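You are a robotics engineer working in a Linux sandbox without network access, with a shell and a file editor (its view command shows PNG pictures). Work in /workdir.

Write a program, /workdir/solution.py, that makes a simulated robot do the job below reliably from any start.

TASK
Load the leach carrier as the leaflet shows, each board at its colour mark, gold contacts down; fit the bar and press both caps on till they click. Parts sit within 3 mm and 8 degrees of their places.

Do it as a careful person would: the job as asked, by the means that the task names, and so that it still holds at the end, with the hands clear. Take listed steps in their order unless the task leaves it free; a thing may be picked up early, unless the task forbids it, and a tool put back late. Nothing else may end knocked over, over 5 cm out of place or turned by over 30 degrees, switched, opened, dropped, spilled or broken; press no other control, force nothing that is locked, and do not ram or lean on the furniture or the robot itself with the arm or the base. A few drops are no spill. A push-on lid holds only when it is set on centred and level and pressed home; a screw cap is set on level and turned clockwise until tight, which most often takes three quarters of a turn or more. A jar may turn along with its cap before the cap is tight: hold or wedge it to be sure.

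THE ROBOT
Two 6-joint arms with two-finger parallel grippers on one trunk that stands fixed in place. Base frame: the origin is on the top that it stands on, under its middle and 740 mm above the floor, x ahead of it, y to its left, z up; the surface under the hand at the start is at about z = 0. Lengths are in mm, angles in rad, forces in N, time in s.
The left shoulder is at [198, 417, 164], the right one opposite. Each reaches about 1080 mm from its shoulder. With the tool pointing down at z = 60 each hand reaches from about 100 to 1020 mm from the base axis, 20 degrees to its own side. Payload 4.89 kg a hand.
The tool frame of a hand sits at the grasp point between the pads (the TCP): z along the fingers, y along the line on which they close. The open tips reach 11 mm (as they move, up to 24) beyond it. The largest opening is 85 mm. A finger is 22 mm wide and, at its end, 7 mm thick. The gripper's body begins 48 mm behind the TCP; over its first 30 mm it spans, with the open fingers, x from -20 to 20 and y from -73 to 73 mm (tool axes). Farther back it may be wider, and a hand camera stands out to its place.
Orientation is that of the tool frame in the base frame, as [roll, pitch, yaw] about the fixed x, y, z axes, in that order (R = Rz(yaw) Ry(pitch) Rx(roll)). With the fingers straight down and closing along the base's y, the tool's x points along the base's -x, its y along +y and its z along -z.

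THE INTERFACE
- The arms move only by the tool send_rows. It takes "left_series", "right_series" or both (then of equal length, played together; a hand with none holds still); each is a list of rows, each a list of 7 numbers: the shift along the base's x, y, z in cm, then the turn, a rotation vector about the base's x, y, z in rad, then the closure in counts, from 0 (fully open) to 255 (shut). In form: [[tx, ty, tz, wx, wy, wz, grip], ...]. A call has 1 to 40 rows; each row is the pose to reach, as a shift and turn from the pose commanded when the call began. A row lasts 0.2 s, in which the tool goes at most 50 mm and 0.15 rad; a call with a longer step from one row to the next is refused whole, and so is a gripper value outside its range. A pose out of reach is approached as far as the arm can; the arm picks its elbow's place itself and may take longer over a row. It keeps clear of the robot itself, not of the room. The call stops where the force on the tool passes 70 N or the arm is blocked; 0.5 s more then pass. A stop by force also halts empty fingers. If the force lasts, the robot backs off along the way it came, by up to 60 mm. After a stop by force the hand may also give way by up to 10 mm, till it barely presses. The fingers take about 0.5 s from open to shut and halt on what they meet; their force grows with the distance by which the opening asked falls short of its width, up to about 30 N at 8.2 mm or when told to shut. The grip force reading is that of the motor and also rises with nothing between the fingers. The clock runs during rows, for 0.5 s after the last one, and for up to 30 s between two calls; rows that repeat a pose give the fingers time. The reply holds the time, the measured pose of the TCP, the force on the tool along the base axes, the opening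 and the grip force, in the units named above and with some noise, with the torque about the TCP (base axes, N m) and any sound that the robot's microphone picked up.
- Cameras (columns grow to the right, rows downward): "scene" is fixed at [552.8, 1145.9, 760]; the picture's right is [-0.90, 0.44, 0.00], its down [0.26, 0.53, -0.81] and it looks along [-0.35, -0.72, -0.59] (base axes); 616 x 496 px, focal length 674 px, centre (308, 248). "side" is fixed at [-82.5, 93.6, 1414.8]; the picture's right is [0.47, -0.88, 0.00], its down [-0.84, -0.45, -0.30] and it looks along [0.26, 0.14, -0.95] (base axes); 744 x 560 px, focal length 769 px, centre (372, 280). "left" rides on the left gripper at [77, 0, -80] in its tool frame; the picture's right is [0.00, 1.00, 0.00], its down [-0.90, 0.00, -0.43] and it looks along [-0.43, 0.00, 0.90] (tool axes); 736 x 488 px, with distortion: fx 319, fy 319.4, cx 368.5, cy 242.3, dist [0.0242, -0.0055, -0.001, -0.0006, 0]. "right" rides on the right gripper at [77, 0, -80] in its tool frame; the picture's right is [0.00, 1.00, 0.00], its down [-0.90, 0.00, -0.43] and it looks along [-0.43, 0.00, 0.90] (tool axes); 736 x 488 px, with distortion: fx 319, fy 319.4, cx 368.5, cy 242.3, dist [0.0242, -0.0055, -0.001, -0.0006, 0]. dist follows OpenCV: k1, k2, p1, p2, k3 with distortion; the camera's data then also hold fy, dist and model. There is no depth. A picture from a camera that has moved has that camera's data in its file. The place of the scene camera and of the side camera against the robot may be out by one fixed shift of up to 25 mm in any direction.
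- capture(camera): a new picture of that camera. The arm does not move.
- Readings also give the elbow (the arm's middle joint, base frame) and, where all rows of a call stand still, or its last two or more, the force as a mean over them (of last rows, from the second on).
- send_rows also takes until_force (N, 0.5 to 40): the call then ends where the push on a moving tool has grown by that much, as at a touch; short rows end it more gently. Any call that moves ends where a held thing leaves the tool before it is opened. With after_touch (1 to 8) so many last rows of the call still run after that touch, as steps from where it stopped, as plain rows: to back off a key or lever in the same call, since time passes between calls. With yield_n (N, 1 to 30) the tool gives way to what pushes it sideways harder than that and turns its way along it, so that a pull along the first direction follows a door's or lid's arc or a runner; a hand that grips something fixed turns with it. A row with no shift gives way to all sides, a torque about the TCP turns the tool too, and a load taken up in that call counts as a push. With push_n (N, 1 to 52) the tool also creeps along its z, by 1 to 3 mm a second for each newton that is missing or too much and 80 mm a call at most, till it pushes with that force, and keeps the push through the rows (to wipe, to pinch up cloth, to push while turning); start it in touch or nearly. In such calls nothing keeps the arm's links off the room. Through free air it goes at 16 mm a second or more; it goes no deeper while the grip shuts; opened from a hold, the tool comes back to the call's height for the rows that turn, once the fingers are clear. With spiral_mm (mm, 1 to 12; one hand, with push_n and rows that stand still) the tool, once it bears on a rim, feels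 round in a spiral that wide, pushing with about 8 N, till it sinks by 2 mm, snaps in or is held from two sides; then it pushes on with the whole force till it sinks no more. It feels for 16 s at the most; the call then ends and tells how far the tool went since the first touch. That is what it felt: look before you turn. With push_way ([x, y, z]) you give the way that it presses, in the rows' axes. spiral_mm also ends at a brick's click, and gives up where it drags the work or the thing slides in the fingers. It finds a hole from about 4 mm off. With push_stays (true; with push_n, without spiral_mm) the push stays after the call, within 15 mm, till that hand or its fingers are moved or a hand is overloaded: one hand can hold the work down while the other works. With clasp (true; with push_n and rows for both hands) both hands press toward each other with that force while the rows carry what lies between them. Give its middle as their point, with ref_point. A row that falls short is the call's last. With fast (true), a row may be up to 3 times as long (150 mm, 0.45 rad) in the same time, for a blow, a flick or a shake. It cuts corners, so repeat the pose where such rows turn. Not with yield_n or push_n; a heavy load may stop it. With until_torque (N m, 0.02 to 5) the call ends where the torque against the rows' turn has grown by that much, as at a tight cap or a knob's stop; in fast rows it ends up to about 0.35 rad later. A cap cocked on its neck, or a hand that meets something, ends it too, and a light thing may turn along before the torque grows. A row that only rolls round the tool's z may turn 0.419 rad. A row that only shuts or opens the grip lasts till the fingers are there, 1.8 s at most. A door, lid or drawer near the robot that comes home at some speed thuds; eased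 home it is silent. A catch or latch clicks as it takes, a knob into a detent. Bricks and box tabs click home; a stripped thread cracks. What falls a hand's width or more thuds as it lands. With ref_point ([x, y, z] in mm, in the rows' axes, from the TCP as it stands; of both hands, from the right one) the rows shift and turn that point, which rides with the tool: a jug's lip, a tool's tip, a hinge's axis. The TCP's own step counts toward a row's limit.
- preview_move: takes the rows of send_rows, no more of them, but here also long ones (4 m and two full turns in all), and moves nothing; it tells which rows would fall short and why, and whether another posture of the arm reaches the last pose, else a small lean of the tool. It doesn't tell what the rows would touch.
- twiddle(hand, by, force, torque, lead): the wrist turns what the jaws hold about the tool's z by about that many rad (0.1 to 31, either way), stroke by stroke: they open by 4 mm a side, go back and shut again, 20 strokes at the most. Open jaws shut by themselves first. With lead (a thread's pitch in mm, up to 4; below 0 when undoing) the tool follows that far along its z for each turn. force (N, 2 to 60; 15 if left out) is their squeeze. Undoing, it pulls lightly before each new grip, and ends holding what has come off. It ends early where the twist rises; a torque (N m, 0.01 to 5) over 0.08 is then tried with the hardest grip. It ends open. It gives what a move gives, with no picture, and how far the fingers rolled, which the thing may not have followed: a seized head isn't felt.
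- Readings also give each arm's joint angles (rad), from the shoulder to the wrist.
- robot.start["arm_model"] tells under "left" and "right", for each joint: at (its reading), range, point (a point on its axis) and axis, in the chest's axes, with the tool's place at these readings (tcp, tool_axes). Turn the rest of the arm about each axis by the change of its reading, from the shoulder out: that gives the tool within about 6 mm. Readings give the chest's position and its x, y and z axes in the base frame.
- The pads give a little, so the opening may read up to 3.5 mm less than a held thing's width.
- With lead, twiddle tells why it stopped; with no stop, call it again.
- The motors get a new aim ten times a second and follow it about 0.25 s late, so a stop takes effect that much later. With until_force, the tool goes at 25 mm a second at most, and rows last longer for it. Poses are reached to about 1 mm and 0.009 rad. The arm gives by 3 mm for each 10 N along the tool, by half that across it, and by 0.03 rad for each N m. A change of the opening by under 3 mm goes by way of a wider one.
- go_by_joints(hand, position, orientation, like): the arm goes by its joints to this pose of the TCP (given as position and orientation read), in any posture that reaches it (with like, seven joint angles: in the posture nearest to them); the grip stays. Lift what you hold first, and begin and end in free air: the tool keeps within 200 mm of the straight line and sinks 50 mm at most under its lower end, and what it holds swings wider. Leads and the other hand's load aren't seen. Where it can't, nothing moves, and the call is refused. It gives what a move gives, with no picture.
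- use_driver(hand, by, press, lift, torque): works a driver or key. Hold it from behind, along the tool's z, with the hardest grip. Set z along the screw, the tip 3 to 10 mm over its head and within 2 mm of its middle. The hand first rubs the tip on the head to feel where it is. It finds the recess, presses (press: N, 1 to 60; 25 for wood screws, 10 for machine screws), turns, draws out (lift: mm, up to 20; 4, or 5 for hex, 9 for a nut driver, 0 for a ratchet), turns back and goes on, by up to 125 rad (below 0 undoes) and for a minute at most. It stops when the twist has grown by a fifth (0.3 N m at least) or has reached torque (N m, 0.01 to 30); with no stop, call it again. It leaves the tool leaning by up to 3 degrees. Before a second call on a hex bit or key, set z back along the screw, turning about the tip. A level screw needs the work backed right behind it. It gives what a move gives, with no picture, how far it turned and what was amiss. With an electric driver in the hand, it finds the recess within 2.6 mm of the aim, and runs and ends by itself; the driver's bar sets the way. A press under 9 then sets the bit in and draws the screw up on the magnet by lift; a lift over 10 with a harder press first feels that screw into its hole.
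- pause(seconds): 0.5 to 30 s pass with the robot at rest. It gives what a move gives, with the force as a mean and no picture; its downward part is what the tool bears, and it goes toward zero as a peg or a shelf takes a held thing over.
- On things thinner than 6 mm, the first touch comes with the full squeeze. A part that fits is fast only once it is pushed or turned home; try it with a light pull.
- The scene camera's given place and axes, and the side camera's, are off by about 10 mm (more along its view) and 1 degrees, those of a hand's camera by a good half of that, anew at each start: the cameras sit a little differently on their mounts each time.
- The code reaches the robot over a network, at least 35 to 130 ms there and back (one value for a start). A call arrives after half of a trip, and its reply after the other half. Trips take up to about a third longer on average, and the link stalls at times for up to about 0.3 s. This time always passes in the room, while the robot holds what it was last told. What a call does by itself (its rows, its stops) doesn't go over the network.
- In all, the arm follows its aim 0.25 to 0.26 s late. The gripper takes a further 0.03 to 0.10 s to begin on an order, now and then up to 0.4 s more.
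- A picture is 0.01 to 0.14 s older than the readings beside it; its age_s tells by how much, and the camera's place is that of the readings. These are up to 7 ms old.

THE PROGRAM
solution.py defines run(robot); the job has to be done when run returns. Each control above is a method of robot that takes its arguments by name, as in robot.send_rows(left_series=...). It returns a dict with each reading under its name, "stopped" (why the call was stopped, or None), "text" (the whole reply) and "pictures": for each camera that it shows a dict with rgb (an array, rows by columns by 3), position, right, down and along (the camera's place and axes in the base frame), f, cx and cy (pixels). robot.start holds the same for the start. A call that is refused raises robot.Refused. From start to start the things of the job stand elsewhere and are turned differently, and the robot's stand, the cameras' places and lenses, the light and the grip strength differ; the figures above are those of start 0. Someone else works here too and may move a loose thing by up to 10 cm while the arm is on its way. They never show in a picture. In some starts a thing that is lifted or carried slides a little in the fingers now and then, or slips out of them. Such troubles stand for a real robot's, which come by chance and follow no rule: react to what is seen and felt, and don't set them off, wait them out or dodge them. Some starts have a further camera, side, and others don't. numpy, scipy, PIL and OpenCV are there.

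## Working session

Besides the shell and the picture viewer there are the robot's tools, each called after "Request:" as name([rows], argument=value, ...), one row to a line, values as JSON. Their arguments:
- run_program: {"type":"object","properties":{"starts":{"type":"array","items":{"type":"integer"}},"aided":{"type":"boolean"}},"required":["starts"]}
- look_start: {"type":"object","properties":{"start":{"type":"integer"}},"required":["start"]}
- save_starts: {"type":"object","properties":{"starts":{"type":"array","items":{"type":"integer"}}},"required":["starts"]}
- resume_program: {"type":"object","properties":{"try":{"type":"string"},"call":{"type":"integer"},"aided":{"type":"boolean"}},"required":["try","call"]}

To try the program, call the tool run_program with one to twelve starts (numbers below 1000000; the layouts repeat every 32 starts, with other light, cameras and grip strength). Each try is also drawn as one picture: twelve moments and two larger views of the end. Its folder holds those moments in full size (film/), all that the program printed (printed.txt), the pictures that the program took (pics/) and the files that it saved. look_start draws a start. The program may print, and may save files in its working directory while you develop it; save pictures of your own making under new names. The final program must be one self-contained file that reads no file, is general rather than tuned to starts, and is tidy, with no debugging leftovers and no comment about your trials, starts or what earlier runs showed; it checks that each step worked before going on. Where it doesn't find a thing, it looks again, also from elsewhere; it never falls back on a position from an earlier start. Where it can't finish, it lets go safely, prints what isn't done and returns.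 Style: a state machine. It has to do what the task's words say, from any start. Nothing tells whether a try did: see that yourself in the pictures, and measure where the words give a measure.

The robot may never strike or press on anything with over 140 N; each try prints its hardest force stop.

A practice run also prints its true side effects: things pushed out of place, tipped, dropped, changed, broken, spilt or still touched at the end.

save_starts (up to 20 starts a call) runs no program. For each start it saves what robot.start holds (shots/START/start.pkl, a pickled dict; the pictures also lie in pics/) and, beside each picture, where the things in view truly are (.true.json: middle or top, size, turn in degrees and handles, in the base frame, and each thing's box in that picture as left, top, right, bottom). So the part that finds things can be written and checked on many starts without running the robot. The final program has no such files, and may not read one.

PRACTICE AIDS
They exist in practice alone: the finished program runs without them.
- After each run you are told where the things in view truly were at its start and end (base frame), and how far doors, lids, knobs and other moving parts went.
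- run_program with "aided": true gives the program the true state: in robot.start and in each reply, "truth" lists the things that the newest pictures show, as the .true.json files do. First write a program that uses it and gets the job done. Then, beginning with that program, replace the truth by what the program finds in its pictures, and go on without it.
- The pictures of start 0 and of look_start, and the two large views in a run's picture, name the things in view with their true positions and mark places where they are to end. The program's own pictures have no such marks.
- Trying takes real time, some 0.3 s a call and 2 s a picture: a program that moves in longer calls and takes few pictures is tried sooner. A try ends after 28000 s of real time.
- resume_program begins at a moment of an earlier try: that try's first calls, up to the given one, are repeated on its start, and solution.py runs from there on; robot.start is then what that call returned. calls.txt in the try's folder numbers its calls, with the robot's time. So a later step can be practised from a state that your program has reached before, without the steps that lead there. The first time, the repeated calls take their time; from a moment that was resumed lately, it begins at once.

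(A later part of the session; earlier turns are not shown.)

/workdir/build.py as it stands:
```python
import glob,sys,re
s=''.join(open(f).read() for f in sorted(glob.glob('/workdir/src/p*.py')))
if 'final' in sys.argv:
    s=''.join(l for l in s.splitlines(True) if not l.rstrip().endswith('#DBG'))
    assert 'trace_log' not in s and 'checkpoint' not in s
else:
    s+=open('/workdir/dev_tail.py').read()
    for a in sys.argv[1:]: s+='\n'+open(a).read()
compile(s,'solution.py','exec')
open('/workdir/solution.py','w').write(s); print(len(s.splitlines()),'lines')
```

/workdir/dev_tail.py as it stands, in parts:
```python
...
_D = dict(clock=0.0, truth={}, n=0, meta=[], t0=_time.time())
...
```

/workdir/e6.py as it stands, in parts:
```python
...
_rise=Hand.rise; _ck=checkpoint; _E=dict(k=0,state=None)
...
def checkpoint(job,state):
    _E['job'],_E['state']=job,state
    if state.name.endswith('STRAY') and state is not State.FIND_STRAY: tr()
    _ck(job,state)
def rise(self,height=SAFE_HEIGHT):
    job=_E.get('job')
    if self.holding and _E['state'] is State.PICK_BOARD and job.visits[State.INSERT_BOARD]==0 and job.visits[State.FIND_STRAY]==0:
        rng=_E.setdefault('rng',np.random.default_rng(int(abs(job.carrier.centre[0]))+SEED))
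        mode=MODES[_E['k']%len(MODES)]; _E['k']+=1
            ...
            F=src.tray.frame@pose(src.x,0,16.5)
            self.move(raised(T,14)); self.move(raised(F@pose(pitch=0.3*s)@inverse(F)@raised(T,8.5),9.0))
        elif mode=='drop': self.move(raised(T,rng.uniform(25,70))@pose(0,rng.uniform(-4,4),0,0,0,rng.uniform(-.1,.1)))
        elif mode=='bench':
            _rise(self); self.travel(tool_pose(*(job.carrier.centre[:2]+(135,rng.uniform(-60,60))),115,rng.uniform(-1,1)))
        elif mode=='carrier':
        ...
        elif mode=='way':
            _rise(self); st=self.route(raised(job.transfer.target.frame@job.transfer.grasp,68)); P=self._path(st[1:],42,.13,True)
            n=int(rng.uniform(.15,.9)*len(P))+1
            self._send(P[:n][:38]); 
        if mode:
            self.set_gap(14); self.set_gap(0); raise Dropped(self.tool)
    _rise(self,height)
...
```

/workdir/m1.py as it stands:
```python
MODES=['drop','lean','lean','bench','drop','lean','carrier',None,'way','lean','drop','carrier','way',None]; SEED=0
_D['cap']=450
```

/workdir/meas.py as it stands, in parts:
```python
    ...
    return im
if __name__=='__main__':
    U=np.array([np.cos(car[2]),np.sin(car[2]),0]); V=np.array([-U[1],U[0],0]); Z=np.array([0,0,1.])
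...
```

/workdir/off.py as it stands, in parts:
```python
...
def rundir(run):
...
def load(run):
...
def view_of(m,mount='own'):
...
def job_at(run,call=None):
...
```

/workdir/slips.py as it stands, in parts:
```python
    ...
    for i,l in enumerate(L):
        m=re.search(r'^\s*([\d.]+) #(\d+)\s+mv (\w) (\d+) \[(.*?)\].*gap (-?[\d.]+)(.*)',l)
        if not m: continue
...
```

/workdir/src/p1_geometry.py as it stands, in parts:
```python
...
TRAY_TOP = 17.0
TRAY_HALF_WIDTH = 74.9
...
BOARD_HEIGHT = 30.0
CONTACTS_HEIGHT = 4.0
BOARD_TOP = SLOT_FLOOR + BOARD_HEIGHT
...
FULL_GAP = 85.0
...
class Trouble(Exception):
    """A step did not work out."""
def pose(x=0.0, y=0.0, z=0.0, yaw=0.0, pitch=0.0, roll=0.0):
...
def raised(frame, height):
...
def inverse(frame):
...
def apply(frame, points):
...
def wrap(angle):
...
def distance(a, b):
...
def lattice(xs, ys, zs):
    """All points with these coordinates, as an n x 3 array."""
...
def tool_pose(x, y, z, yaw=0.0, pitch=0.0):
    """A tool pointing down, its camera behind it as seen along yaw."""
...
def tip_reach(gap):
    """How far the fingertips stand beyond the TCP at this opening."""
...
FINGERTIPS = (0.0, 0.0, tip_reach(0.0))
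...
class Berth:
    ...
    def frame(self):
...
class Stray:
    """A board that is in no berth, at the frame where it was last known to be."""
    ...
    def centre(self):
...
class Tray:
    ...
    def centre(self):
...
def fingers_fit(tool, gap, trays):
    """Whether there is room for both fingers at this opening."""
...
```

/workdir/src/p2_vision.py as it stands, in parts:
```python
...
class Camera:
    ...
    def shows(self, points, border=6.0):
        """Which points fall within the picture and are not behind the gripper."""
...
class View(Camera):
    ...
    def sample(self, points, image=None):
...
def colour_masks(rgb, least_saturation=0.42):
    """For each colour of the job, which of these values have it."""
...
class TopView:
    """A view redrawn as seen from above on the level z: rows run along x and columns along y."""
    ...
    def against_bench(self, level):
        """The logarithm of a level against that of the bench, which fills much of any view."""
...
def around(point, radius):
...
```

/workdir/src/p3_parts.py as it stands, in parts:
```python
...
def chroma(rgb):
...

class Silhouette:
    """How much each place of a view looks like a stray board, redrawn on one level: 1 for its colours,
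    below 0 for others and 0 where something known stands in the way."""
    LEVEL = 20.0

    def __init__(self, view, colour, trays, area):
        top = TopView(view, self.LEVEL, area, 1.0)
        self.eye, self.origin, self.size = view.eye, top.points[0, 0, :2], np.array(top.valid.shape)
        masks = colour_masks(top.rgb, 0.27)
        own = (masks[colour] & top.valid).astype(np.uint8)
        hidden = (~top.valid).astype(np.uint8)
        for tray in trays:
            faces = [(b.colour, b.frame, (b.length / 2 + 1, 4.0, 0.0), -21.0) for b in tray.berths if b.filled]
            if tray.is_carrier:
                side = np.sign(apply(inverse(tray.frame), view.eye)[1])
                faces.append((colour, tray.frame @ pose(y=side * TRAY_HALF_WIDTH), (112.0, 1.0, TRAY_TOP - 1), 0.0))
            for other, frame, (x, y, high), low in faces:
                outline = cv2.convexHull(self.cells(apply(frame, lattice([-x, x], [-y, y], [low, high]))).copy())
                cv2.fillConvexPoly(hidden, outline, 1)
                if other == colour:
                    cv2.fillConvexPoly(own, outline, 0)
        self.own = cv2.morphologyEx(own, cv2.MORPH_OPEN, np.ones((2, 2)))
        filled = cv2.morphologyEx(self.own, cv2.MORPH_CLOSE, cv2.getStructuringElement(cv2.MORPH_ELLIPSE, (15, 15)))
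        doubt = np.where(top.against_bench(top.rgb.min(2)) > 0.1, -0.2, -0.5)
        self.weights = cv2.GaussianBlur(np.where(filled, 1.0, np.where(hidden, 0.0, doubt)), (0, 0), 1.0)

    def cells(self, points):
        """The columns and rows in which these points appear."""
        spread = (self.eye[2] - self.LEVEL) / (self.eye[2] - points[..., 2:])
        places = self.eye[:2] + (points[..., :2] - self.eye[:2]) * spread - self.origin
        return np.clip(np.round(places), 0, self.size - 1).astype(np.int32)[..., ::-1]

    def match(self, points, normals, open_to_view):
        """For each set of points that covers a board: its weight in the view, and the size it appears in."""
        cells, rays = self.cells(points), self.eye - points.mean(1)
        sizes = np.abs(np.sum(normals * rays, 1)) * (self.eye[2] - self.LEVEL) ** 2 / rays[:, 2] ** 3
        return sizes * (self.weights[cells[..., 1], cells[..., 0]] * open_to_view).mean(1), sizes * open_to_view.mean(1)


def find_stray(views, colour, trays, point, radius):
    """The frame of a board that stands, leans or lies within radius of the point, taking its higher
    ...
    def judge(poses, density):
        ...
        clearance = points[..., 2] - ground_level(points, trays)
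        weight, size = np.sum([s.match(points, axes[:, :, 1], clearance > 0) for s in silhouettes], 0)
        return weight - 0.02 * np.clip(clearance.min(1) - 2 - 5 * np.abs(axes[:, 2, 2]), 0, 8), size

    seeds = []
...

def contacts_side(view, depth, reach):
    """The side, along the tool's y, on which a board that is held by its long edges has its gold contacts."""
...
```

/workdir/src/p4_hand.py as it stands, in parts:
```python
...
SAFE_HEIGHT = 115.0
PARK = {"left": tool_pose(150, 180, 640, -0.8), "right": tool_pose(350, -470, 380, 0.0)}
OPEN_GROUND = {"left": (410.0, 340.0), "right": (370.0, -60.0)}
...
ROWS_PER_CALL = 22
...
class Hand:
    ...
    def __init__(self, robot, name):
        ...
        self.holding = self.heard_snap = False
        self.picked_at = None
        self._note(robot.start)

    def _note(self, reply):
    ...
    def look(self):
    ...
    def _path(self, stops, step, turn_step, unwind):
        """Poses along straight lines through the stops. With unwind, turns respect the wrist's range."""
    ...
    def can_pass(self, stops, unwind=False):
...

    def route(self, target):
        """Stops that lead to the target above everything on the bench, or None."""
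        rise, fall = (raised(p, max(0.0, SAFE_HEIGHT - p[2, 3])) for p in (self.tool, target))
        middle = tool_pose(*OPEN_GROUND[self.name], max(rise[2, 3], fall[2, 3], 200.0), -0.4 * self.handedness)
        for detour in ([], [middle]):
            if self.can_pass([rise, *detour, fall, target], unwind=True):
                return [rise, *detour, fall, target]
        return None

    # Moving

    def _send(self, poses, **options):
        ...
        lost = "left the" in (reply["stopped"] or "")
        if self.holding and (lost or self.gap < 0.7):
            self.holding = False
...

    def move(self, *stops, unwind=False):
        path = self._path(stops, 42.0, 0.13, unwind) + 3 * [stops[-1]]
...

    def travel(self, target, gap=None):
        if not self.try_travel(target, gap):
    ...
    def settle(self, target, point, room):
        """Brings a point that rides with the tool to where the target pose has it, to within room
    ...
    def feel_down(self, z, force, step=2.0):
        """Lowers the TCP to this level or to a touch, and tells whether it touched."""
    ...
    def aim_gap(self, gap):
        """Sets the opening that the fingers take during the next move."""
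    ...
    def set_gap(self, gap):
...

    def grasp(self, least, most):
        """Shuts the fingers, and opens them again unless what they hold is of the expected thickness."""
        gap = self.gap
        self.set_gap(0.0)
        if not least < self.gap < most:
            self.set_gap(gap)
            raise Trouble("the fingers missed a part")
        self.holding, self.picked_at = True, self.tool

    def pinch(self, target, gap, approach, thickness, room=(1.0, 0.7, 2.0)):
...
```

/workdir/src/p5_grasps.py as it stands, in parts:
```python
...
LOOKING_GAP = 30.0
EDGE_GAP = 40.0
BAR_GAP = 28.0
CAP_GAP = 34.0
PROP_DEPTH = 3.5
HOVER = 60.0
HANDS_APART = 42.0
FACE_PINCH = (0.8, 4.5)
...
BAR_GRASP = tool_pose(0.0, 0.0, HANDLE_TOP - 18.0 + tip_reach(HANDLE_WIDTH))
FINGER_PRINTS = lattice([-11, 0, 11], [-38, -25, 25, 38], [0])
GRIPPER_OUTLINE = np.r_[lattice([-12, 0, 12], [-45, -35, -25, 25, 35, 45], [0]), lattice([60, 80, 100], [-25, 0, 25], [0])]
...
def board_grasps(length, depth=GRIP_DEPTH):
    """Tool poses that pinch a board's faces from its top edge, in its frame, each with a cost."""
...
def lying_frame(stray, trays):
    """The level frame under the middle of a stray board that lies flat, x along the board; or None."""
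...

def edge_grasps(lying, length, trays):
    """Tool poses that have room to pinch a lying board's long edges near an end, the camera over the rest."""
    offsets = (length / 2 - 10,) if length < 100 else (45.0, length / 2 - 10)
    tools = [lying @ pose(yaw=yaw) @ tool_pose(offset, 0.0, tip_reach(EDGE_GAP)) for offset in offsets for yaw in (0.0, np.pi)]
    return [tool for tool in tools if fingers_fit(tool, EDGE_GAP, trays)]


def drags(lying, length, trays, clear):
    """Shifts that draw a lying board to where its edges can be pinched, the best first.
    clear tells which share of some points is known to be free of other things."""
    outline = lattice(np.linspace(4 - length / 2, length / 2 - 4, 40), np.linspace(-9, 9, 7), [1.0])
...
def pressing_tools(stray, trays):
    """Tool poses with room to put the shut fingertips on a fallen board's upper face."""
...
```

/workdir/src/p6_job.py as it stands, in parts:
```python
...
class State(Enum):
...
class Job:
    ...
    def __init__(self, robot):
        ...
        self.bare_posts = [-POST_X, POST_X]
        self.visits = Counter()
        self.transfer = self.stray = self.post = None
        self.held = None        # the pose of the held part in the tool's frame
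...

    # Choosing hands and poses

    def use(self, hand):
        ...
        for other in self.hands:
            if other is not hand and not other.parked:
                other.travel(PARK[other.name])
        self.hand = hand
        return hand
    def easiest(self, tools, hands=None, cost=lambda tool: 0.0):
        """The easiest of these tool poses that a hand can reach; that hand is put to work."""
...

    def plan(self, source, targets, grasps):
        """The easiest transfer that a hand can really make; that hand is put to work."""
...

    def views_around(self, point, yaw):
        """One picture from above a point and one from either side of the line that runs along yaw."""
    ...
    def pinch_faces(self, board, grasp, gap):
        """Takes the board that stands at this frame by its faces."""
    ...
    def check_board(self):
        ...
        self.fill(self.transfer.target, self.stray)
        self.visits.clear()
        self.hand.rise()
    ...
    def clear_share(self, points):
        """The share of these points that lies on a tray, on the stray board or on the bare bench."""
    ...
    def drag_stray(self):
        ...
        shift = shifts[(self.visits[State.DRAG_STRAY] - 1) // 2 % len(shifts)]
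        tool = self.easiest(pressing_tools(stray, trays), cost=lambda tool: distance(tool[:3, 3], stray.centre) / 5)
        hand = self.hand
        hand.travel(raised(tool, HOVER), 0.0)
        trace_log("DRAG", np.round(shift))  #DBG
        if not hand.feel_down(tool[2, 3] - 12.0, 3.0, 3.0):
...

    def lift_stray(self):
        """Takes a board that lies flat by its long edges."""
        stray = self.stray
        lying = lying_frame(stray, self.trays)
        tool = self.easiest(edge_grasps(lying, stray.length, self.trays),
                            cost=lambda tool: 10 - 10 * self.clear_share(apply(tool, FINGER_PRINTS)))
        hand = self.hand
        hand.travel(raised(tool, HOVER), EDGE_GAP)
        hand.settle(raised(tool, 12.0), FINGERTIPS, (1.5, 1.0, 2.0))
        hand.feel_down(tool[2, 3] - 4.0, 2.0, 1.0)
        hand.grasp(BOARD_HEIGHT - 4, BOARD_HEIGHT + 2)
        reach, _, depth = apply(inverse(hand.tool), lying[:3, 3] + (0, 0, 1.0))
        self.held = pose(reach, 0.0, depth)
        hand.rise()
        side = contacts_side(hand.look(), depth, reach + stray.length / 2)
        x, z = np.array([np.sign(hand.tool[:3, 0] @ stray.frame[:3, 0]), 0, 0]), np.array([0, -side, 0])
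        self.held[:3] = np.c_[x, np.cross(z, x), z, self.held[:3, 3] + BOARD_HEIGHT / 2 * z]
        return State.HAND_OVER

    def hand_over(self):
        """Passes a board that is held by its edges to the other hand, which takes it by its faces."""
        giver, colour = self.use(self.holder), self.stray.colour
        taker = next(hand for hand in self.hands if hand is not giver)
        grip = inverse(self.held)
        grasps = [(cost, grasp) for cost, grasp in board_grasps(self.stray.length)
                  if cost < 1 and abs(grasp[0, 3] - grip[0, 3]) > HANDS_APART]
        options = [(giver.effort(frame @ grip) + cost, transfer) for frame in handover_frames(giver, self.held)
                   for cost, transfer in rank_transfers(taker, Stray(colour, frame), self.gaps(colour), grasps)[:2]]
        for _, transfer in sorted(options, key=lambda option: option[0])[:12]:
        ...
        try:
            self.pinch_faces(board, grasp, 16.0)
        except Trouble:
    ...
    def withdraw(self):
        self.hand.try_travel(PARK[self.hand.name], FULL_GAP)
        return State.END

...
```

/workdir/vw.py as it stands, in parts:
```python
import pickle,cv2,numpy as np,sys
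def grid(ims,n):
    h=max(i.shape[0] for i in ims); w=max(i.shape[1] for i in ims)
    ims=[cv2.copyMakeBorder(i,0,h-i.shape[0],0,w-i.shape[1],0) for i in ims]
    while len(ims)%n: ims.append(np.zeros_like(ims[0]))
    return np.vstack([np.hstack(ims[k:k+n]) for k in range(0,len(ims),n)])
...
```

```bash
cd /workdir && grep -E " T |mv . 3 .*gap 2|push_n|until_force': [25]" runs/026_start12/log.txt | sed -E "s/ +/ /g; s/stopped in row.*//; s/'push_way.*//" | cut -c1-135 | tail -50
```

```text
 116.2 #65 mv r 3 [285.9, -48.7, 44.8] F [-0.3, 0.6, -0.3] [-0.02, 0.03, 0.04] gap 2.2 25.4 
 127.5 T [433.0, -67.0, 1.0] 1.0 90 [0.0, 2.0]
 135.5 #79 mv r 13 [478.1, -65.1, 23.2] F [-1.6, 0.0, 0.6] [-0.04, 0.02, 0.0] gap 34.7 0.1 {'until_force': 2} 
 136.9 #80 mv r 3 [478.1, -64.7, 23.8] F [0.3, 0.3, 2.6] [0.02, -0.01, -0.02] gap 29.2 1.2 
 138.3 T (0, 0, 0, 29) 28.8 [([433.0, -67.0, 1.0], 1.0, 90)]
 145.0 T [433.0, -67.0, 1.0] 1.0 90 [0.0, 2.0]
 151.1 #92 mv r 12 [478.8, -67.0, 23.1] F [-0.2, 0.9, 1.3] [-0.01, 0.02, -0.01] gap 35.7 0.3 {'until_force': 2} 
 153.2 #93 mv r 5 [479.1, -66.8, 22.9] F [-2.3, -1.7, 14.4] [-0.12, 0.06, 0.08] gap 35.7 2.0 {'push_n': 15, 
 155.0 #94 mv r 5 [479.5, -65.8, 23.6] F [-0.1, -0.3, 15.2] [-0.07, 0.14, -0.03] gap 28.9 2.5 {'push_n': 15, 
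 156.4 T (15, 0, 0, 28) 28.0 [([432.0, -68.0, 1.0], 1.0, 90)]
 163.1 T [432.0, -68.0, 1.0] 1.0 90 [0.0, 2.0]
 169.3 #106 mv r 13 [477.7, -67.5, 23.2] F [0.0, 0.0, 0.6] [-0.04, -0.03, 0.02] gap 34.6 0.1 {'until_force': 2} 
 171.0 #107 mv r 5 [477.7, -67.2, 22.8] F [-6.8, -1.0, 29.1] [-0.15, 0.2, -0.02] gap 36.8 4.6 {'push_n': 30, 
 172.8 #108 mv r 5 [477.8, -66.5, 23.4] F [-7.2, -1.4, 30.2] [-0.08, 0.21, 0.0] gap 29.2 7.2 {'push_n': 30, 
 175.2 T (30, 0, 0, 27) 26.9 [([431.0, -70.0, 1.0], 1.0, 90)]
 182.2 T [431.0, -70.0, 1.0] 1.0 90 [0.0, 2.0]
 188.8 #121 mv r 11 [487.1, -70.2, 25.5] F [-1.0, -0.1, 0.3] [0.01, -0.01, -0.02] gap 35.4 0.1 {'until_force': 2} 
 190.2 #122 mv r 3 [487.3, -70.2, 26.0] F [0.6, 0.2, 0.5] [-0.01, -0.01, -0.02] gap 29.8 3.9 
 191.6 T (0, 0.5, 0, 28) 29.8 [([431.0, -69.0, 38.0], 0.0, 90)]
 198.9 T [432.0, -71.0, 1.0] 0.0 90 [0.0, 2.0]
 205.7 #134 mv r 12 [488.9, -70.7, 25.4] F [-0.7, -0.4, 1.1] [-0.03, 0.02, -0.01] gap 35.0 0.1 {'until_force': 2} 
 207.3 #135 mv r 5 [489.0, -70.4, 25.3] F [-3.9, -1.4, 14.7] [-0.12, 0.15, -0.02] gap 35.7 1.0 {'push_n': 15, 
 209.1 #136 mv r 5 [490.2, -70.4, 25.9] F [-2.2, -2.4, 17.0] [-0.01, 0.05, 0.0] gap 30.0 8.6 {'push_n': 15, 
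 210.5 T (15, 0.5, 0, 27) 30.0 [([430.0, -70.0, 36.0], 0.0, 90)]
 217.7 T [433.0, -71.0, 1.0] 0.0 90 [0.0, 2.0]
 226.6 #150 mv r 13 [476.7, -70.0, 23.5] F [-0.7, 0.6, -0.5] [0.01, 0.0, 0.0] gap 35.5 0.0 {'until_force': 2} 
 227.8 #151 mv r 3 [477.1, -69.8, 25.2] F [0.1, 0.7, 3.7] [-0.06, -0.01, 0.0] gap 26.7 2.5 
 230.2 T (0, 0, 0.03, 28) 27.9 [([433.0, -73.0, 1.0], 0.0, 90)]
 237.1 T [433.0, -73.0, 1.0] 0.0 90 [0.0, 2.0]
 245.0 #165 mv r 12 [480.2, -72.2, 23.5] F [0.4, -0.5, 0.3] [-0.02, -0.01, 0.02] gap 35.6 0.1 {'until_force': 2} 
 246.4 #166 mv r 3 [480.4, -72.1, 25.2] F [-0.5, -1.4, 4.7] [-0.07, 0.03, 0.0] gap 28.8 1.9 
 247.8 T (0, 0, -0.03, 28) 28.4 [([432.0, -72.0, 1.0], 0.0, 90)]
 254.5 T [432.0, -72.0, 1.0] 0.0 90 [0.0, 2.0]
 260.7 #178 mv r 12 [476.4, -71.4, 23.8] F [-0.2, -0.3, 0.6] [0.04, 0.01, 0.0] gap 35.5 0.1 {'until_force': 2} 
 262.3 #179 mv r 5 [476.6, -69.9, 22.6] F [-5.6, 2.2, 15.0] [0.34, 0.06, 0.06] gap 36.7 2.9 {'push_n': 15, 
 264.1 #180 mv r 5 [477.6, -70.1, 24.3] F [-3.3, 2.9, 15.1] [0.05, 0.11, 0.03] gap 28.9 5.5 {'push_n': 15, 
 266.6 T (15, 0, 0.03, 27) 26.6 [([432.0, -75.0, 1.0], 0.0, 90)]
 273.4 T [432.0, -75.0, 1.0] 0.0 90 [0.0, 2.0]
 279.5 #193 mv r 12 [478.6, -75.1, 23.7] F [-0.3, -0.9, 0.1] [0.01, -0.04, 0.0] gap 34.6 0.1 {'until_force': 2} 
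 281.1 #194 mv r 5 [478.5, -74.6, 23.3] F [-1.1, -2.1, 14.6] [-0.37, 0.07, -0.02] gap 35.6 1.8 {'push_n': 15, 
 282.9 #195 mv r 5 [478.3, -76.1, 23.9] F [-1.8, -5.0, 15.5] [-0.39, 0.13, -0.02] gap 28.8 6.2 {'push_n': 15, 
 285.4 T (15, 0, -0.03, 27) 26.7 [([431.0, -76.0, 1.0], -1.0, 90)]
 292.2 T [432.0, -77.0, 1.0] -1.0 90 [0.0, 2.0]
 298.4 #208 mv r 12 [477.1, -77.2, 23.2] F [-0.2, 0.2, 0.4] [-0.03, -0.02, 0.0] gap 35.1 0.0 {'until_force': 2} 
 300.5 #209 mv r 5 [477.3, -76.6, 22.3] F [-11.6, -1.1, 41.1] [-0.19, 0.46, -0.06] gap 38.2 7.7 {'push_n': 40, 
 302.6 #210 mv r 5 [479.0, -76.0, 24.1] F [-5.4, 1.2, 39.0] [-0.59, 0.33, -0.06] gap 27.9 27.0 {'push_n': 40, 
 305.1 T (40, 0, 0, 20) 19.7 [([433.0, -81.0, 1.0], -2.0, 90)]
```

```bash
cd /workdir; cat t9.py | head -40; cat > t11.py <<'EOF'
exec(open('off.py').read())
def cases(runs):
    for r in runs:
        M=load(r); log=open(rundir(r)+'/log.txt').read().splitlines(); ks=[]; seen=set()
        for l in log:
            w=l.split()
            if w[1:3]==['==','FIND_STRAY']: call=int(w[-1]); ks=[]
            if w[2:3]==['PIC'] and 'views_around' in l: ks.append(int(w[3]))
            if w[1:2]==['stray'] and ks:
                job=job_at(r,call); st=job.stray; est=np.array(re.findall(r'-?[\d.]+',l[l.index('[')+1:l.index(']')]),float)
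                qs=[q for k in ks for q in M[k]['truth'] if q['name'].startswith(st.colour) and not any(b.filled and np.linalg.norm(b.frame[:2,3]-q['centre'][:2])<5 and q['tilt']<8 for t in job.trays for b in t.berths)]
                q=min(qs,key=lambda q:np.linalg.norm(np.array(q['centre'])-est))
                key=tuple(np.round(np.array(q['centre'])/6))
                if key not in seen: yield r,ks[-3:],[view_of(M[k]) for k in ks[-3:]],st,job.trays,q
                seen.add(key); ks=[]
def trace_log(*a):
    global last; last=a
if __name__=='__main__':
  for r,ks,views,st,trays,q in cases(sys.argv[2:]):
    if sys.argv[1]!='all' and st.colour!=sys.argv[1]: continue
    f=find_stray(views,st.colour,trays,np.array([*q['centre'][:2],17])+(10,10,0),110)
    if f is None: print(r,ks,'NONE',q['centre'],last); continue
    s=Stray(st.colour,f); lo=pose(yaw=-np.radians(q['yaw']))[:3,:3]@(s.centre-q['centre'])
    print(r,ks[0],st.colour[0],'z',q['centre'][2],'tilt',q['tilt'],'| err',lo.round(1),'tilt %.0f pitch %.1f yaw %.1f'%(np.degrees(np.arccos(abs(f[2,2]))),np.degrees(np.arcsin(f[2,0])),np.degrees(wrap(2*(np.arctan2(f[1,0],f[0,0])-np.radians(q['yaw'])))/2)),last[-2:])
EOF
export OMP_NUM_THREADS=1 OPENBLAS_NUM_THREADS=1; time python3 t11.py all 23:2 23:11 23:12 22:12
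```

```text
exec(open('off.py').read())
ims=[]
for r in ('21:2','21:8','21:9'):
    M=load(r); job=job_at(r); ks=[]
    for l in open(rundir(r)+'/log.txt'):
        w=l.split()
        if len(w)>3 and w[2]=='PIC': ks.append(int(w[3]))
        if 'DROPPED' in l:
            c=w[2]; p=np.array(re.search(r'\[(.*)\]',l).group(1).split(),float)
            b=min((b for k in job.racks for b in k.berths),key=lambda b:distance(b.frame[:3,3],p)); b.filled=False
            vs=[view_of(M[k]) for k in ks[-3:]]; pt=vs[0].eye*(1,1,0)
            t0=time.time(); f=find_stray(vs,c,[job.carrier,*job.racks],pt,110)
            if f is None: print('NONE',r,ks[-3:],c); continue
            m=apply(f,(0,0,-15)); q=min((q for k in ks[-3:] for q in M[k]['truth']),key=lambda q:np.linalg.norm(m-q['centre']))
            print(r,ks[-3:],c,'truth',q['centre'],q['yaw'],q['tilt'],'err',apply(inverse(f),q['centre'])+(0,0,15),'%.1fs'%(time.time()-t0))
23:2 15 y z 18.0 tilt 90 | err [ 3.5 -2.6 12.5] tilt 89 pitch -11.3 yaw 4.5 (2.03, 3.21)
23:2 25 y z 18.0 tilt 90 | err [ 4.5 -4.4 14.5] tilt 87 pitch -15.3 yaw 6.4 (1.86, 3.27)
23:2 31 y z 18.0 tilt 90 | err [ 3.3 -4.8 13.4] tilt 86 pitch -9.9 yaw 5.8 (1.81, 3.28)
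23:11 15 y z 23.0 tilt 0 | err [0.5 0.7 7.7] tilt 6 pitch 0.0 yaw -0.3 (0.81, 1.15)
23:11 22 y z 23.0 tilt 0 | err [0.1 1.2 5.3] tilt 5 pitch -0.1 yaw 0.0 (0.72, 0.97)
23:11 29 g z 23.0 tilt 4 | err [ 1.2 -0.9 -1. ] tilt 17 pitch 0.2 yaw -0.2 (0.42, 0.91)
23:11 36 g z 18.0 tilt 90 | err [1.5 3.5 1. ] tilt 87 pitch -0.9 yaw -0.2 (2.12, 2.98)
23:11 39 g z 18.0 tilt 90 | err [2.6 2.8 1.3] tilt 85 pitch -1.2 yaw 0.0 (2.11, 2.97)
23:11 42 g z 1.0 tilt 90 | err [-0.3  3.2  0.1] tilt 90 pitch 1.5 yaw -0.3 (1.61, 2.06)
23:11 45 g z 1.0 tilt 90 | err [1.2 3.  0.4] tilt 89 pitch -0.6 yaw 0.0 (1.97, 2.56)
23:11 48 g z 1.0 tilt 90 | err [0.7 2.3 0.4] tilt 89 pitch -0.6 yaw 0.0 (1.86, 2.56)
23:11 51 g z 1.0 tilt 90 | err [2.2 3.6 0.3] tilt 87 pitch -0.3 yaw -0.5 (1.55, 2.57)
23:11 54 g z 1.0 tilt 90 | err [2.8 3.6 1.6] tilt 89 pitch -2.0 yaw -0.6 (1.5, 2.55)
23:11 57 g z 1.0 tilt 90 | err [1.6 3.3 0.8] tilt 85 pitch -0.5 yaw -0.4 (1.64, 2.58)
23:11 69 g z 1.0 tilt 90 | err [1.8 3.8 0.6] tilt 87 pitch -0.9 yaw -0.0 (1.68, 2.57)
23:12 15 y z 24.0 tilt 52 | err [0.1 0.9 0.2] tilt 66 pitch 0.1 yaw -0.7 (2.69, 2.93)
23:12 19 y z 23.0 tilt 6 | err [0.8 1.7 7.6] tilt 12 pitch -0.0 yaw -0.7 (1.0, 1.27)
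23:12 26 y z 23.0 tilt 0 | err [0.3 2.1 7.7] tilt 7 pitch 0.0 yaw -0.9 (0.82, 1.21)
22:12 21 g z 53.0 tilt 0 | err [-1.6  1.3  0.3] tilt 1 pitch 0.9 yaw 0.2 (0.88, 1.64)
real	1m13.641s
user	0m34.765s
sys	0m34.634s
```

```bash
cd /workdir && python3 - <<'EOF'
p='src/p3_parts.py'; s=open(p).read()
a=s.index('class Silhouette:'); b=s.index('    def cells(self, points):')
s=s[:a]+'''class Silhouette:
    """How much each place of a view looks like a stray board, redrawn on one level: above 0 for its
    colour and below 0 for others. floor holds the height at which each ray meets something known."""
    LEVEL = 20.0

    def __init__(self, view, colour, trays, area):
        top = TopView(view, self.LEVEL, area, 1.0)
        self.eye, self.origin, self.size = view.eye, top.points[0, 0, :2], np.array(top.valid.shape)
        self.floor, alike = np.zeros(top.valid.shape, np.float32), np.zeros(top.valid.shape, np.uint8)
        berths = [berth for tray in trays for berth in tray.berths if berth.filled]
        for tray in trays:
            self._paint(self.floor, tray.frame, (tray.half_length, TRAY_HALF_WIDTH), (0.0, TRAY_TOP), TRAY_TOP)
            if tray.is_carrier:
                side = np.sign(apply(inverse(tray.frame), view.eye)[1])
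                self._paint(alike, tray.frame @ pose(y=side * TRAY_HALF_WIDTH), (112.0, 1.0), (0.0, TRAY_TOP - 1), 1)
        for z, berth in itertools.product(np.arange(-21.0, 0.0, 3.0), berths):
            self._paint(self.floor, berth.frame, (berth.length / 2, 1.5), (z, z + 3), BOARD_TOP + z + 1.5)
        for berth in (berth for berth in berths if berth.colour == colour):
            self._paint(alike, berth.frame, (berth.length / 2 + 1, 4.0), (-21.0, 0.0), 1)
        own = colour_masks(top.rgb, 0.27)[colour]
        self.own = cv2.morphologyEx((own & top.valid & (alike == 0)).astype(np.uint8), cv2.MORPH_OPEN, np.ones((2, 2)))
        filled = cv2.morphologyEx(self.own, cv2.MORPH_CLOSE, cv2.getStructuringElement(cv2.MORPH_ELLIPSE, (15, 15)))
        doubt = np.where(top.against_bench(top.rgb.min(2)) > 0.1, -0.2, -0.5)
        # The glossy faces of the other boards mirror a stray's colour.
        trust = np.where(self.floor > TRAY_TOP, MIRROR, 1.0)
        self.weights = cv2.GaussianBlur(np.where(filled, trust, np.where(top.valid & (alike == 0), doubt, 0.0)), (0, 0), 1.0)

    def _paint(self, layer, frame, half_size, zs, value):
        corners = apply(frame, lattice(*([-half, half] for half in half_size), zs))
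        cv2.fillConvexPoly(layer, cv2.convexHull(self.cells(corners).copy()), value)

'''+s[b:]
s=s.replace('''    def match(self, points, normals, open_to_view):
        """For each set of points that covers a board: its weight in the view, and the size it appears in."""
        cells, rays = self.cells(points), self.eye - points.mean(1)
''','''    def match(self, points, normals):
        """For each set of points that covers a board: its weight in the view, and the size it appears in."""
        cells, rays = self.cells(points), self.eye - points.mean(1)
        open_to_view = points[..., 2] > self.floor[cells[..., 1], cells[..., 0]]
''')
s=s.replace("s.match(points, axes[:, :, 1], clearance > 0)","s.match(points, axes[:, :, 1])")
s=s.replace('''        return weight - 0.02 * np.clip(clearance.min(1) - 2 - 5 * np.abs(axes[:, 2, 2]), 0, 8), size
''','''        floating = np.clip(clearance.min(1) - 2 - 5 * np.abs(axes[:, 2, 2]), 0, 8)
        return weight - 0.02 * floating - 0.4 * np.abs(poses[:, 4]), size
''')
s=s.replace("class Silhouette:","MIRROR = 0.15\nclass Silhouette:")
open(p,'w').write(s)
EOF
export OMP_NUM_THREADS=1 OPENBLAS_NUM_THREADS=1 MALLOC_TRIM_THRESHOLD_=1000000000 MALLOC_MMAP_THRESHOLD_=1000000000; time python3 t11.py all 23:2 23:11 23:12 22:12 | grep -v "z 1.0" ; python3 t9.py | grep -v stray | cut -c1-130
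```

```text
23:2 15 y z 18.0 tilt 90 | err [1.4 0.1 1.4] tilt 82 pitch 1.3 yaw -0.2 (1.85, 2.64)
23:2 25 y z 18.0 tilt 90 | err [0.4 0.9 2.2] tilt 87 pitch -0.6 yaw -0.5 (1.59, 2.85)
23:2 31 y z 18.0 tilt 90 | err [ 1.2 -0.6  3.9] tilt 85 pitch -1.0 yaw -0.1 (1.58, 2.89)
23:11 15 y z 23.0 tilt 0 | err [0.8 0.5 7.7] tilt 6 pitch 0.0 yaw -0.3 (0.8, 1.15)
23:11 22 y z 23.0 tilt 0 | err [0.5 1.4 5.3] tilt 5 pitch -0.0 yaw 0.1 (0.72, 0.97)
23:11 29 g z 23.0 tilt 4 | err [ 0.8 -0.3 -0.3] tilt 13 pitch 0.0 yaw -0.2 (0.42, 0.98)
23:11 36 g z 18.0 tilt 90 | err [1.4 3.6 0.8] tilt 86 pitch -0.2 yaw -0.5 (2.11, 2.97)
23:11 39 g z 18.0 tilt 90 | err [2.4 3.1 0.6] tilt 87 pitch -0.4 yaw -0.3 (2.1, 2.96)
23:12 15 y z 24.0 tilt 52 | err [0.1 2.5 1. ] tilt 57 pitch 0.1 yaw -0.6 (2.1, 2.45)
23:12 19 y z 23.0 tilt 6 | err [0.5 1.4 7.6] tilt 11 pitch 0.0 yaw -0.5 (0.95, 1.25)
23:12 26 y z 23.0 tilt 0 | err [-0.1  2.1  5.2] tilt 6 pitch 0.0 yaw -0.2 (0.79, 1.05)
22:12 21 g z 53.0 tilt 0 | err [-1.9  1.2 -0.2] tilt 1 pitch -0.1 yaw 0.2 (0.6, 1.63)
21:2 [15, 16, 17] green truth [423.0, -96.0, 18.0] 14.0 90 err [ 0.181 -1.687 -1.458] 2.1s
21:2 [19, 20, 21] blue truth [407.0, -190.0, 1.0] 14.0 90 err [-1.886 -2.119 -2.06 ] 1.7s
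21:2 [23, 24, 25] red truth [317.0, 432.0, 32.0] 4.0 0 err [-0.335 -0.92   3.045] 2.4s
21:2 [27, 28, 29] red truth [317.0, 432.0, 32.0] 4.0 0 err [ 0.003 -0.795  0.877] 2.0s
21:2 [31, 32, 33] red truth [441.0, 120.0, 1.0] -74.0 90 err [0.572 2.032 1.286] 1.7s
21:8 [16, 17, 18] green truth [234.0, -86.0, 23.0] -22.0 0 err [-1.337 -1.977  0.527] 1.5s
21:8 [20, 21, 22] green truth [224.0, 312.0, 1.0] -11.0 90 err [-2.283  2.045  0.564] 1.7s
21:8 [24, 25, 26] blue truth [279.0, 383.0, 24.0] -12.0 52 err [-0.803 -1.304  1.277] 1.2s
21:8 [28, 29, 30] blue truth [397.0, 151.0, 32.0] -170.0 0 err [-3.096  0.43  -1.365] 1.0s
21:9 [15, 16, 17] blue truth [230.0, -23.0, 23.0] 1.0 0 err [-1.419 -3.149 -4.398] 1.4s
21:9 [19, 20, 21] red truth [267.0, -82.0, 18.0] 1.0 90 err [0.063 4.806 1.032] 1.6s
21:9 [25, 26, 27] blue truth [272.0, 428.0, 18.0] -3.0 90 err [-0.898 -0.342 -3.62 ] 1.3s
21:9 [29, 30, 31] blue truth [420.0, 146.0, 18.0] -46.0 90 err [-0.085  0.731 -3.322] 1.2s
21:9 [33, 34, 35] red truth [268.0, 145.0, 32.0] -49.0 0 err [-0.191 -1.601  2.101] 1.6s
real	0m44.642s
user	0m37.730s
sys	0m4.151s
```

```bash
cd /workdir && export OMP_NUM_THREADS=1 OPENBLAS_NUM_THREADS=1 MALLOC_TRIM_THRESHOLD_=1000000000 MALLOC_MMAP_THRESHOLD_=1000000000; sed -i 's/^MIRROR = .*/MIRROR = 0.0/' src/p3_parts.py; python3 t11.py yellow 23:2 23:11 23:12 | grep -v "z 1.0"; python3 - <<'EOF'
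import sys; sys.argv=['x']; __name__='m'
exec(open('t11.py').read())
ims=[]
for r,ks,views,st,trays,q in cases(['23:11']):
    if ks[0]==15:
        for v in views:
            p=np.array([*q['centre'][:2],17]); s=Silhouette(v,'yellow',trays,around(p,80)); t=TopView(v,20,around(p,80),1.0)
            a=np.clip(t.rgb*1.5,0,255).astype(np.uint8)[...,::-1].copy(); b=cv2.cvtColor(np.clip(128+120*s.weights,0,255).astype(np.uint8),cv2.COLOR_GRAY2BGR)
            fr=pose(*q['centre'][:2],38,np.radians(q['yaw']))
            a,b=[cv2.resize(i,None,fx=2.5,fy=2.5,interpolation=0) for i in (a,b)]
            cv2.polylines(b,[(s.cells(apply(fr,[(-70,0,0),(70,0,0),(70,0,-21),(-70,0,-21)]))*2.5+1).astype(np.int32)],True,(0,0,255))
            ims.append(np.vstack([a,b]))
cv2.imwrite('v/a.png',np.hstack(ims))
EOF
```

```text
23:2 15 y z 18.0 tilt 90 | err [0.5 0.2 2.5] tilt 85 pitch 0.3 yaw -0.6 (1.83, 2.84)
23:2 25 y z 18.0 tilt 90 | err [0.6 0.8 2.2] tilt 86 pitch -0.6 yaw -0.4 (1.59, 2.85)
23:2 31 y z 18.0 tilt 90 | err [ 1.2 -0.6  3.9] tilt 84 pitch -0.9 yaw -0.1 (1.58, 2.89)
23:11 15 y z 23.0 tilt 0 | err [0.8 0.5 7.7] tilt 6 pitch 0.0 yaw -0.3 (0.8, 1.15)
23:11 22 y z 23.0 tilt 0 | err [0.5 1.4 5.3] tilt 5 pitch -0.0 yaw 0.1 (0.72, 0.97)
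23:12 15 y z 24.0 tilt 52 | err [0.1 2.5 0.9] tilt 57 pitch 0.0 yaw -0.4 (2.05, 2.45)
23:12 19 y z 23.0 tilt 6 | err [0.5 1.4 7.6] tilt 11 pitch 0.0 yaw -0.5 (0.95, 1.25)
23:12 26 y z 23.0 tilt 0 | err [-0.1  2.1  5.2] tilt 6 pitch 0.0 yaw -0.2 (0.79, 1.05)Traceback (most recent call last):
  File "<stdin>", line 2, in <module>
  File "<string>", line 1, in <module>
  File "<string>", line 4, in <module>
  File "/workdir/src/p1_geometry.py", line 149, in <module>
    @dataclass(eq=False)
     ~~~~~~~~~^^^^^^^^^^
    return _process_class(cls, init, repr, eq, order, unsafe_hash,
                          frozen, match_args, kw_only, slots,
                          weakref_slot)
    and _is_type(type, cls, dataclasses, dataclasses.KW_ONLY,
        ~~~~~~~~^^^^^^^^^^^^^^^^^^^^^^^^^^^^^^^^^^^^^^^^^^^^^
                 _is_kw_only))):
                 ^^^^^^^^^^^^
    ns = sys.modules.get(cls.__module__).__dict__
         ^^^^^^^^^^^^^^^^^^^^^^^^^^^^^^^^^^^^^^^^
AttributeError: 'NoneType' object has no attribute '__dict__'. Did you mean: '__dir__'?
```

View /workdir/v/a.png

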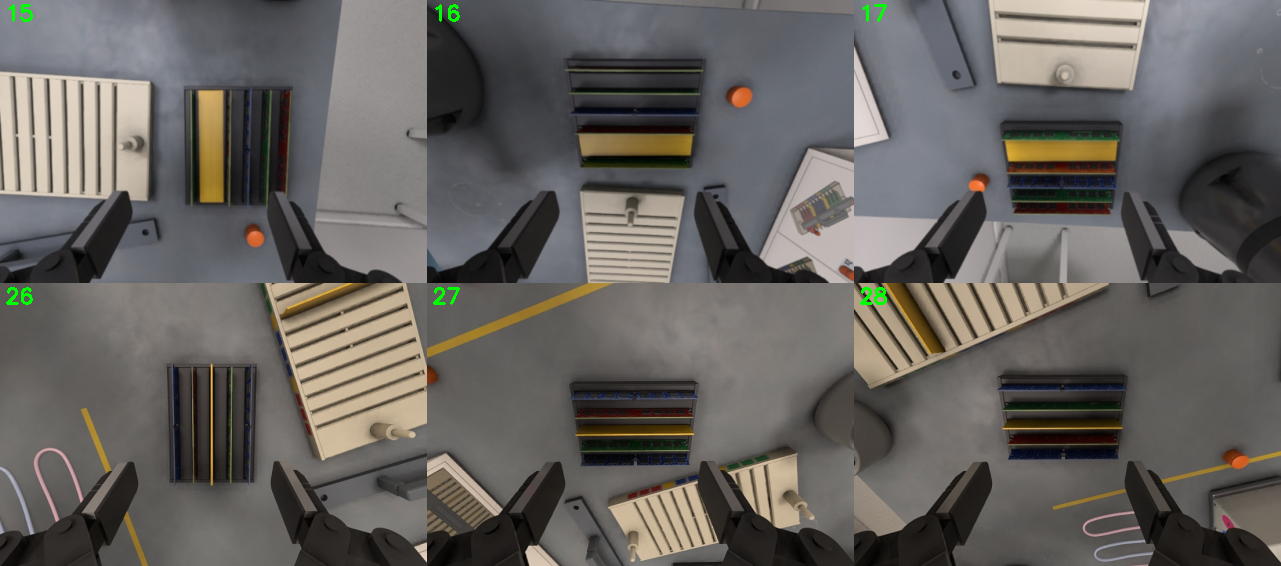

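```bash
cd /workdir && export OMP_NUM_THREADS=1 OPENBLAS_NUM_THREADS=1 MALLOC_TRIM_THRESHOLD_=1000000000 MALLOC_MMAP_THRESHOLD_=1000000000; python3 - <<'EOF'
p='src/p3_parts.py'; s=open(p).read()
s=s.replace("MIRROR = 0.0\n","").replace("MIRROR","0.1")
s=s.replace('''        doubt = np.where(top.against''','''        if colour == "yellow":
            filled = cv2.erode(filled, np.ones((3, 3)))     # a divider's thickness widens its outline
        doubt = np.where(top.against''')
open(p,'w').write(s)
EOF
python3 t11.py yellow 23:2 23:11 23:12 | grep -v "z 1.0"
```

```text
23:2 15 y z 18.0 tilt 90 | err [ 1.  -0.2  0.5] tilt 84 pitch 0.7 yaw 0.0 (1.71, 2.56)
23:2 25 y z 18.0 tilt 90 | err [-0.3  0.4 -0.6] tilt 89 pitch 0.5 yaw -0.1 (1.46, 2.24)
23:2 31 y z 18.0 tilt 90 | err [ 0.7 -0.5  0.9] tilt 81 pitch 0.8 yaw 0.3 (1.37, 2.55)
23:11 15 y z 23.0 tilt 0 | err [0.5 0.1 2.9] tilt 4 pitch -0.0 yaw -0.1 (0.65, 0.86)
23:11 22 y z 23.0 tilt 0 | err [1.1 1.2 2.8] tilt 2 pitch 0.0 yaw 0.0 (0.57, 0.82)
23:12 15 y z 24.0 tilt 52 | err [ 0.5  0.3 -0.6] tilt 63 pitch 0.1 yaw -0.5 (1.92, 2.25)
23:12 19 y z 23.0 tilt 6 | err [0.5 1.1 2.9] tilt 10 pitch 0.1 yaw -0.9 (0.72, 0.96)
23:12 26 y z 23.0 tilt 0 | err [0.8 1.6 2.8] tilt 1 pitch 0.0 yaw -0.1 (0.62, 0.84)
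```

```bash
cd /workdir && python3 - <<'EOF'
p='src/p4_hand.py'; s=open(p).read()
a=s.index('    def route(self, target):'); b=s.index('    # Moving')
s=s[:a]+'''    def route(self, target):
        """Stops that lead to the target above everything on the bench, or None."""
        rise, fall = ([raised(p, SAFE_HEIGHT - p[2, 3])] if p[2, 3] < SAFE_HEIGHT - 25 else [] for p in (self.tool, target))
        height = max(self.tool[2, 3], target[2, 3], 200.0)
        for detour in ([], [tool_pose(*OPEN_GROUND[self.name], height, -0.4 * self.handedness)]):
            if self.can_pass([*rise, *detour, *fall, target], unwind=True):
                return [*rise, *detour, *fall, target]
        return None

'''+s[b:]
a=s.index('    def move(self, *stops'); b=s.index('    def travel(self')
s=s[:a]+'''    def move(self, *stops, unwind=False, slack=10.0):
        path = self._path(stops, 42.0, 0.13, unwind) + 3 * [stops[-1]]
        while path:
            count = len(path) if len(path) <= ROWS_PER_CALL + 3 else ROWS_PER_CALL
            self._send(path[:count])
            path = path[count:]
        if np.linalg.norm(self.tool[:3, 3] - stops[-1][:3, 3]) > slack:
            raise Trouble(f"the {self.name} arm fell short")

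    def rise(self, height=SAFE_HEIGHT):
        if self.tool[2, 3] < height - 12:
            self.move(raised(self.tool, height - self.tool[2, 3]), slack=25.0)

    def try_travel(self, target, gap=None):
        """Goes to the target if there is a way, an empty hand taking this opening as it goes."""
        self.rise()
        stops = self.route(target)
        if stops:
            if gap is not None and not self.holding:
                self.aim_gap(gap)
            self.move(*stops, unwind=True)
        return bool(stops)

    def park(self):
        """Goes out of the other arm's way, by its joints if no straight way is left."""
        park = PARK[self.name]
        if not self.parked and not self.try_travel(park):
            self.rise(SAFE_HEIGHT + 80)
            self._note(self.robot.go_by_joints(hand=self.name, position=park[:3, 3].tolist(),
                                               orientation=Rotation.from_matrix(park[:3, :3]).as_euler("xyz").tolist()))

'''+s[b:]
s=s.replace('''    def grasp(self, least, most):
        """Shuts the fingers, and opens them again unless what they hold is of the expected thickness."""
        gap = self.gap
        self.set_gap(0.0)
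''','''    def grasp(self, least, most, aim=0.0):
        """Shuts the fingers, and opens them again unless what they hold is of the expected thickness."""
        gap = self.gap
        self.set_gap(aim)
''')
s=s.replace('''        self.holding, self.picked_at = True, self.tool
''','''        self.holding, self.picked_at, self.least_gap = True, self.tool, least - 0.1
''').replace("self.picked_at = None\n","self.picked_at = self.least_gap = None\n").replace("(lost or self.gap < 0.7)","(lost or self.gap < self.least_gap)")
open(p,'w').write(s)

p='src/p5_grasps.py'; s=open(p).read()
a=s.index('def edge_grasps'); b=s.index('def drags')
s=s[:a]+'''def edge_grasps(lying, length, trays):
    """Tool poses that have room to pinch a lying board's long edges, the camera over its longer part.
    The tool leans, as only the corners of the fingertips catch so thin an edge."""
    offsets = (length / 2 - 16,) if length < 100 else (10.0, 30.0, length / 2 - 16)
    tools = [lying @ pose(yaw=yaw) @ tool_pose(offset, 0.0, 11 * np.sin(EDGE_LEAN), 0.0, EDGE_LEAN) @ pose(z=-tip_reach(EDGE_GAP))
             for offset in offsets for yaw in (0.0, np.pi)]
    return [tool for tool in tools if fingers_fit(tool, EDGE_GAP, trays)]


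'''+s[b:]
s=s.replace("EDGE_GAP = 40.0\n","EDGE_GAP = 40.0\nEDGE_LEAN = 0.5\n").replace("HANDS_APART = 42.0","HANDS_APART = 36.0")
s=s.replace("FINGER_PRINTS = lattice([-11, 0, 11], [-38, -25, 25, 38], [0])","FINGER_PRINTS = lattice([-11, 0, 11], [-36, -25, 25, 36], [20])")
open(p,'w').write(s)

p='src/p3_parts.py'; s=open(p).read()
a=s.index('def contacts_side'); b=s.index('# ----',a)
s=s[:a]+'''def contacts_side(view, frame, length):
    """The side, along the frame's y, on which a board that lies in its xy plane has its gold contacts."""
    gold = []
    for side in (-1, 1):
        points = apply(frame, lattice(np.arange(6 - length / 2, length / 2 - 6, 0.5),
                                      side * (BOARD_HEIGHT / 2 - np.linspace(1.0, CONTACTS_HEIGHT - 1.0, 5)), [0.0]))
        rgb = view.sample(points[view.shows(points)])
        gold.append(np.median((rgb[:, :2].min(1) - rgb[:, 2]) / (chroma(rgb) + 25)))
    trace_log("gold", np.round(gold, 2))  #DBG
    return 1 if gold[1] > gold[0] else -1


'''+s[b:]
open(p,'w').write(s)

p='src/p6_job.py'; s=open(p).read()
s=s.replace('''            if other is not hand and not other.parked:
                other.travel(PARK[other.name])
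''','''            if other is not hand:
                other.park()
''')
s=s.replace('''        self.hand.try_travel(PARK[self.hand.name], FULL_GAP)
''','''        for hand in self.hands:
            hand.park()
''')
s=s.replace('''        self.visits = Counter()
''','''        self.visits = Counter()     # states entered since the last part was put in its place
        self.tried = []             # tool poses at which a stray board has been tried since then
''')
s=s.replace("self.visits.clear()","self.note_progress()")
s=s.replace('''    # Choosing hands and poses
''','''    def note_progress(self):
        self.visits.clear()
        self.tried.clear()

    # Choosing hands and poses
''')
s=s.replace('''    def plan(self, source, targets, grasps):''','''    def approach_stray(self, tools, gap):
        """Brings a hand above the best of these tool poses at the stray board, and gives that pose."""
        def cost(tool):
            tips = apply(tool, FINGERTIPS)
            repeats = sum(distance(tips, other) < 10 for other in self.tried)
            return distance(tips, self.stray.centre) / 10 + 20 * (1 - self.clear_share(apply(tool, FINGER_PRINTS))) + 6 * repeats
        tool = self.easiest(tools, cost=cost)
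        self.tried.append(apply(tool, FINGERTIPS))
        self.hand.travel(raised(tool, HOVER), gap)
        return tool

    def plan(self, source, targets, grasps):''')
s=s.replace('''        tool = self.easiest(pressing_tools(stray, trays), cost=lambda tool: distance(tool[:3, 3], stray.centre) / 5)
        hand = self.hand
        hand.travel(raised(tool, HOVER), 0.0)
''','''        tool, hand = self.approach_stray(pressing_tools(stray, trays), 0.0), self.hand
''')
a=s.index('    def lift_stray(self):'); b=s.index('    def hand_over(self):')
s=s[:a]+'''    def lift_stray(self):
        """Takes a board that lies flat by its long edges."""
        stray = self.stray
        lying = lying_frame(stray, self.trays)
        tool, hand = self.approach_stray(edge_grasps(lying, stray.length, self.trays), EDGE_GAP), self.hand
        if not hand.feel_down(tool[2, 3] + 10.0, 3.0, 4.0):
            hand.settle(raised(tool, 8.0), FINGERTIPS, (1.5, 1.0, 2.0))
            hand.feel_down(tool[2, 3] - 3.0, 2.0, 1.0)
        if hand.tool[2, 3] > tool[2, 3] + 1.5:
            raise Trouble("the fingers met something beside a fallen board")
        hand.grasp(BOARD_HEIGHT - 1.4, BOARD_HEIGHT + 2.0, BOARD_HEIGHT - 2.7)
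        flat = inverse(hand.tool) @ raised(lying, 1.0)
        flat[1, 3] = 0.0
        self.held = flat
        hand.rise()
        view = hand.look()
        side = contacts_side(view, view.tool @ flat, stray.length)
        self.held = flat @ pose(roll=side * np.pi / 2) @ pose(z=BOARD_HEIGHT / 2)
        return State.HAND_OVER

'''+s[b:]
s=s.replace('''        grip = inverse(self.held)
        grasps = [(cost, grasp) for cost, grasp in board_grasps(self.stray.length)
                  if cost < 1 and abs(grasp[0, 3] - grip[0, 3]) > HANDS_APART]
''','''        grip = inverse(self.held)
        side = apply(grip, FINGERTIPS)[0]
        grasps = [(cost, grasp) for cost, grasp in board_grasps(self.stray.length)
                  if cost < 1 and (side - grasp[0, 3]) * np.sign(side) > HANDS_APART]
''')
s=s.replace("self.pinch_faces(board, grasp, 16.0)","self.pinch_faces(board, grasp, 24.0)")
open(p,'w').write(s)

p='e6.py'; s=open(p).read()
s=s.replace("if self.holding and _E['state']","if self.holding and not _E.get('busy') and _E['state']").replace("        rng=_E.set","        _E['busy']=True\n        rng=_E.set")
s=s.replace("        if mode:\n            self.set_gap(14)","        _E['busy']=False\n        if mode:\n            self.set_gap(14)")
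s=s.replace("self.move(raised(T,14)); self.move(raised(F@pose(pitch=0.3*s)@inverse(F)@raised(T,8.5),9.0))","self.move(raised(T,14)); self.move(raised(F@pose(pitch=0.45*s)@inverse(F)@raised(T,8.5),4.0))")
s=s.replace("_rise(self); self.travel(tool_pose(*(job.carrier.centre[:2]+(135,rng.uniform(-60,60))),115,rng.uniform(-1,1)))","_rise(self); self.try_travel(tool_pose(*(job.carrier.centre[:2]+(rng.uniform(120,190),rng.uniform(-160,160))),115,rng.uniform(-1,1)))")
s=s.replace("self._path(st[1:],42,.13,True)","self._path(st[:-1] or st,42,.13,True)")
s=s.replace("self.set_gap(14); self.set_gap(0); raise","self.set_gap(14); self.set_gap(0); raise")
open(p,'w').write(s)
EOF
cat > m1.py <<'EOF'
MODES=['drop','carrier','bench','lean','carrier','bench','way','lean','drop','carrier','way',None]; SEED=0
_D['cap']=450
EOF
python3 build.py e6.py m1.py
```

```text
2200 lines
```

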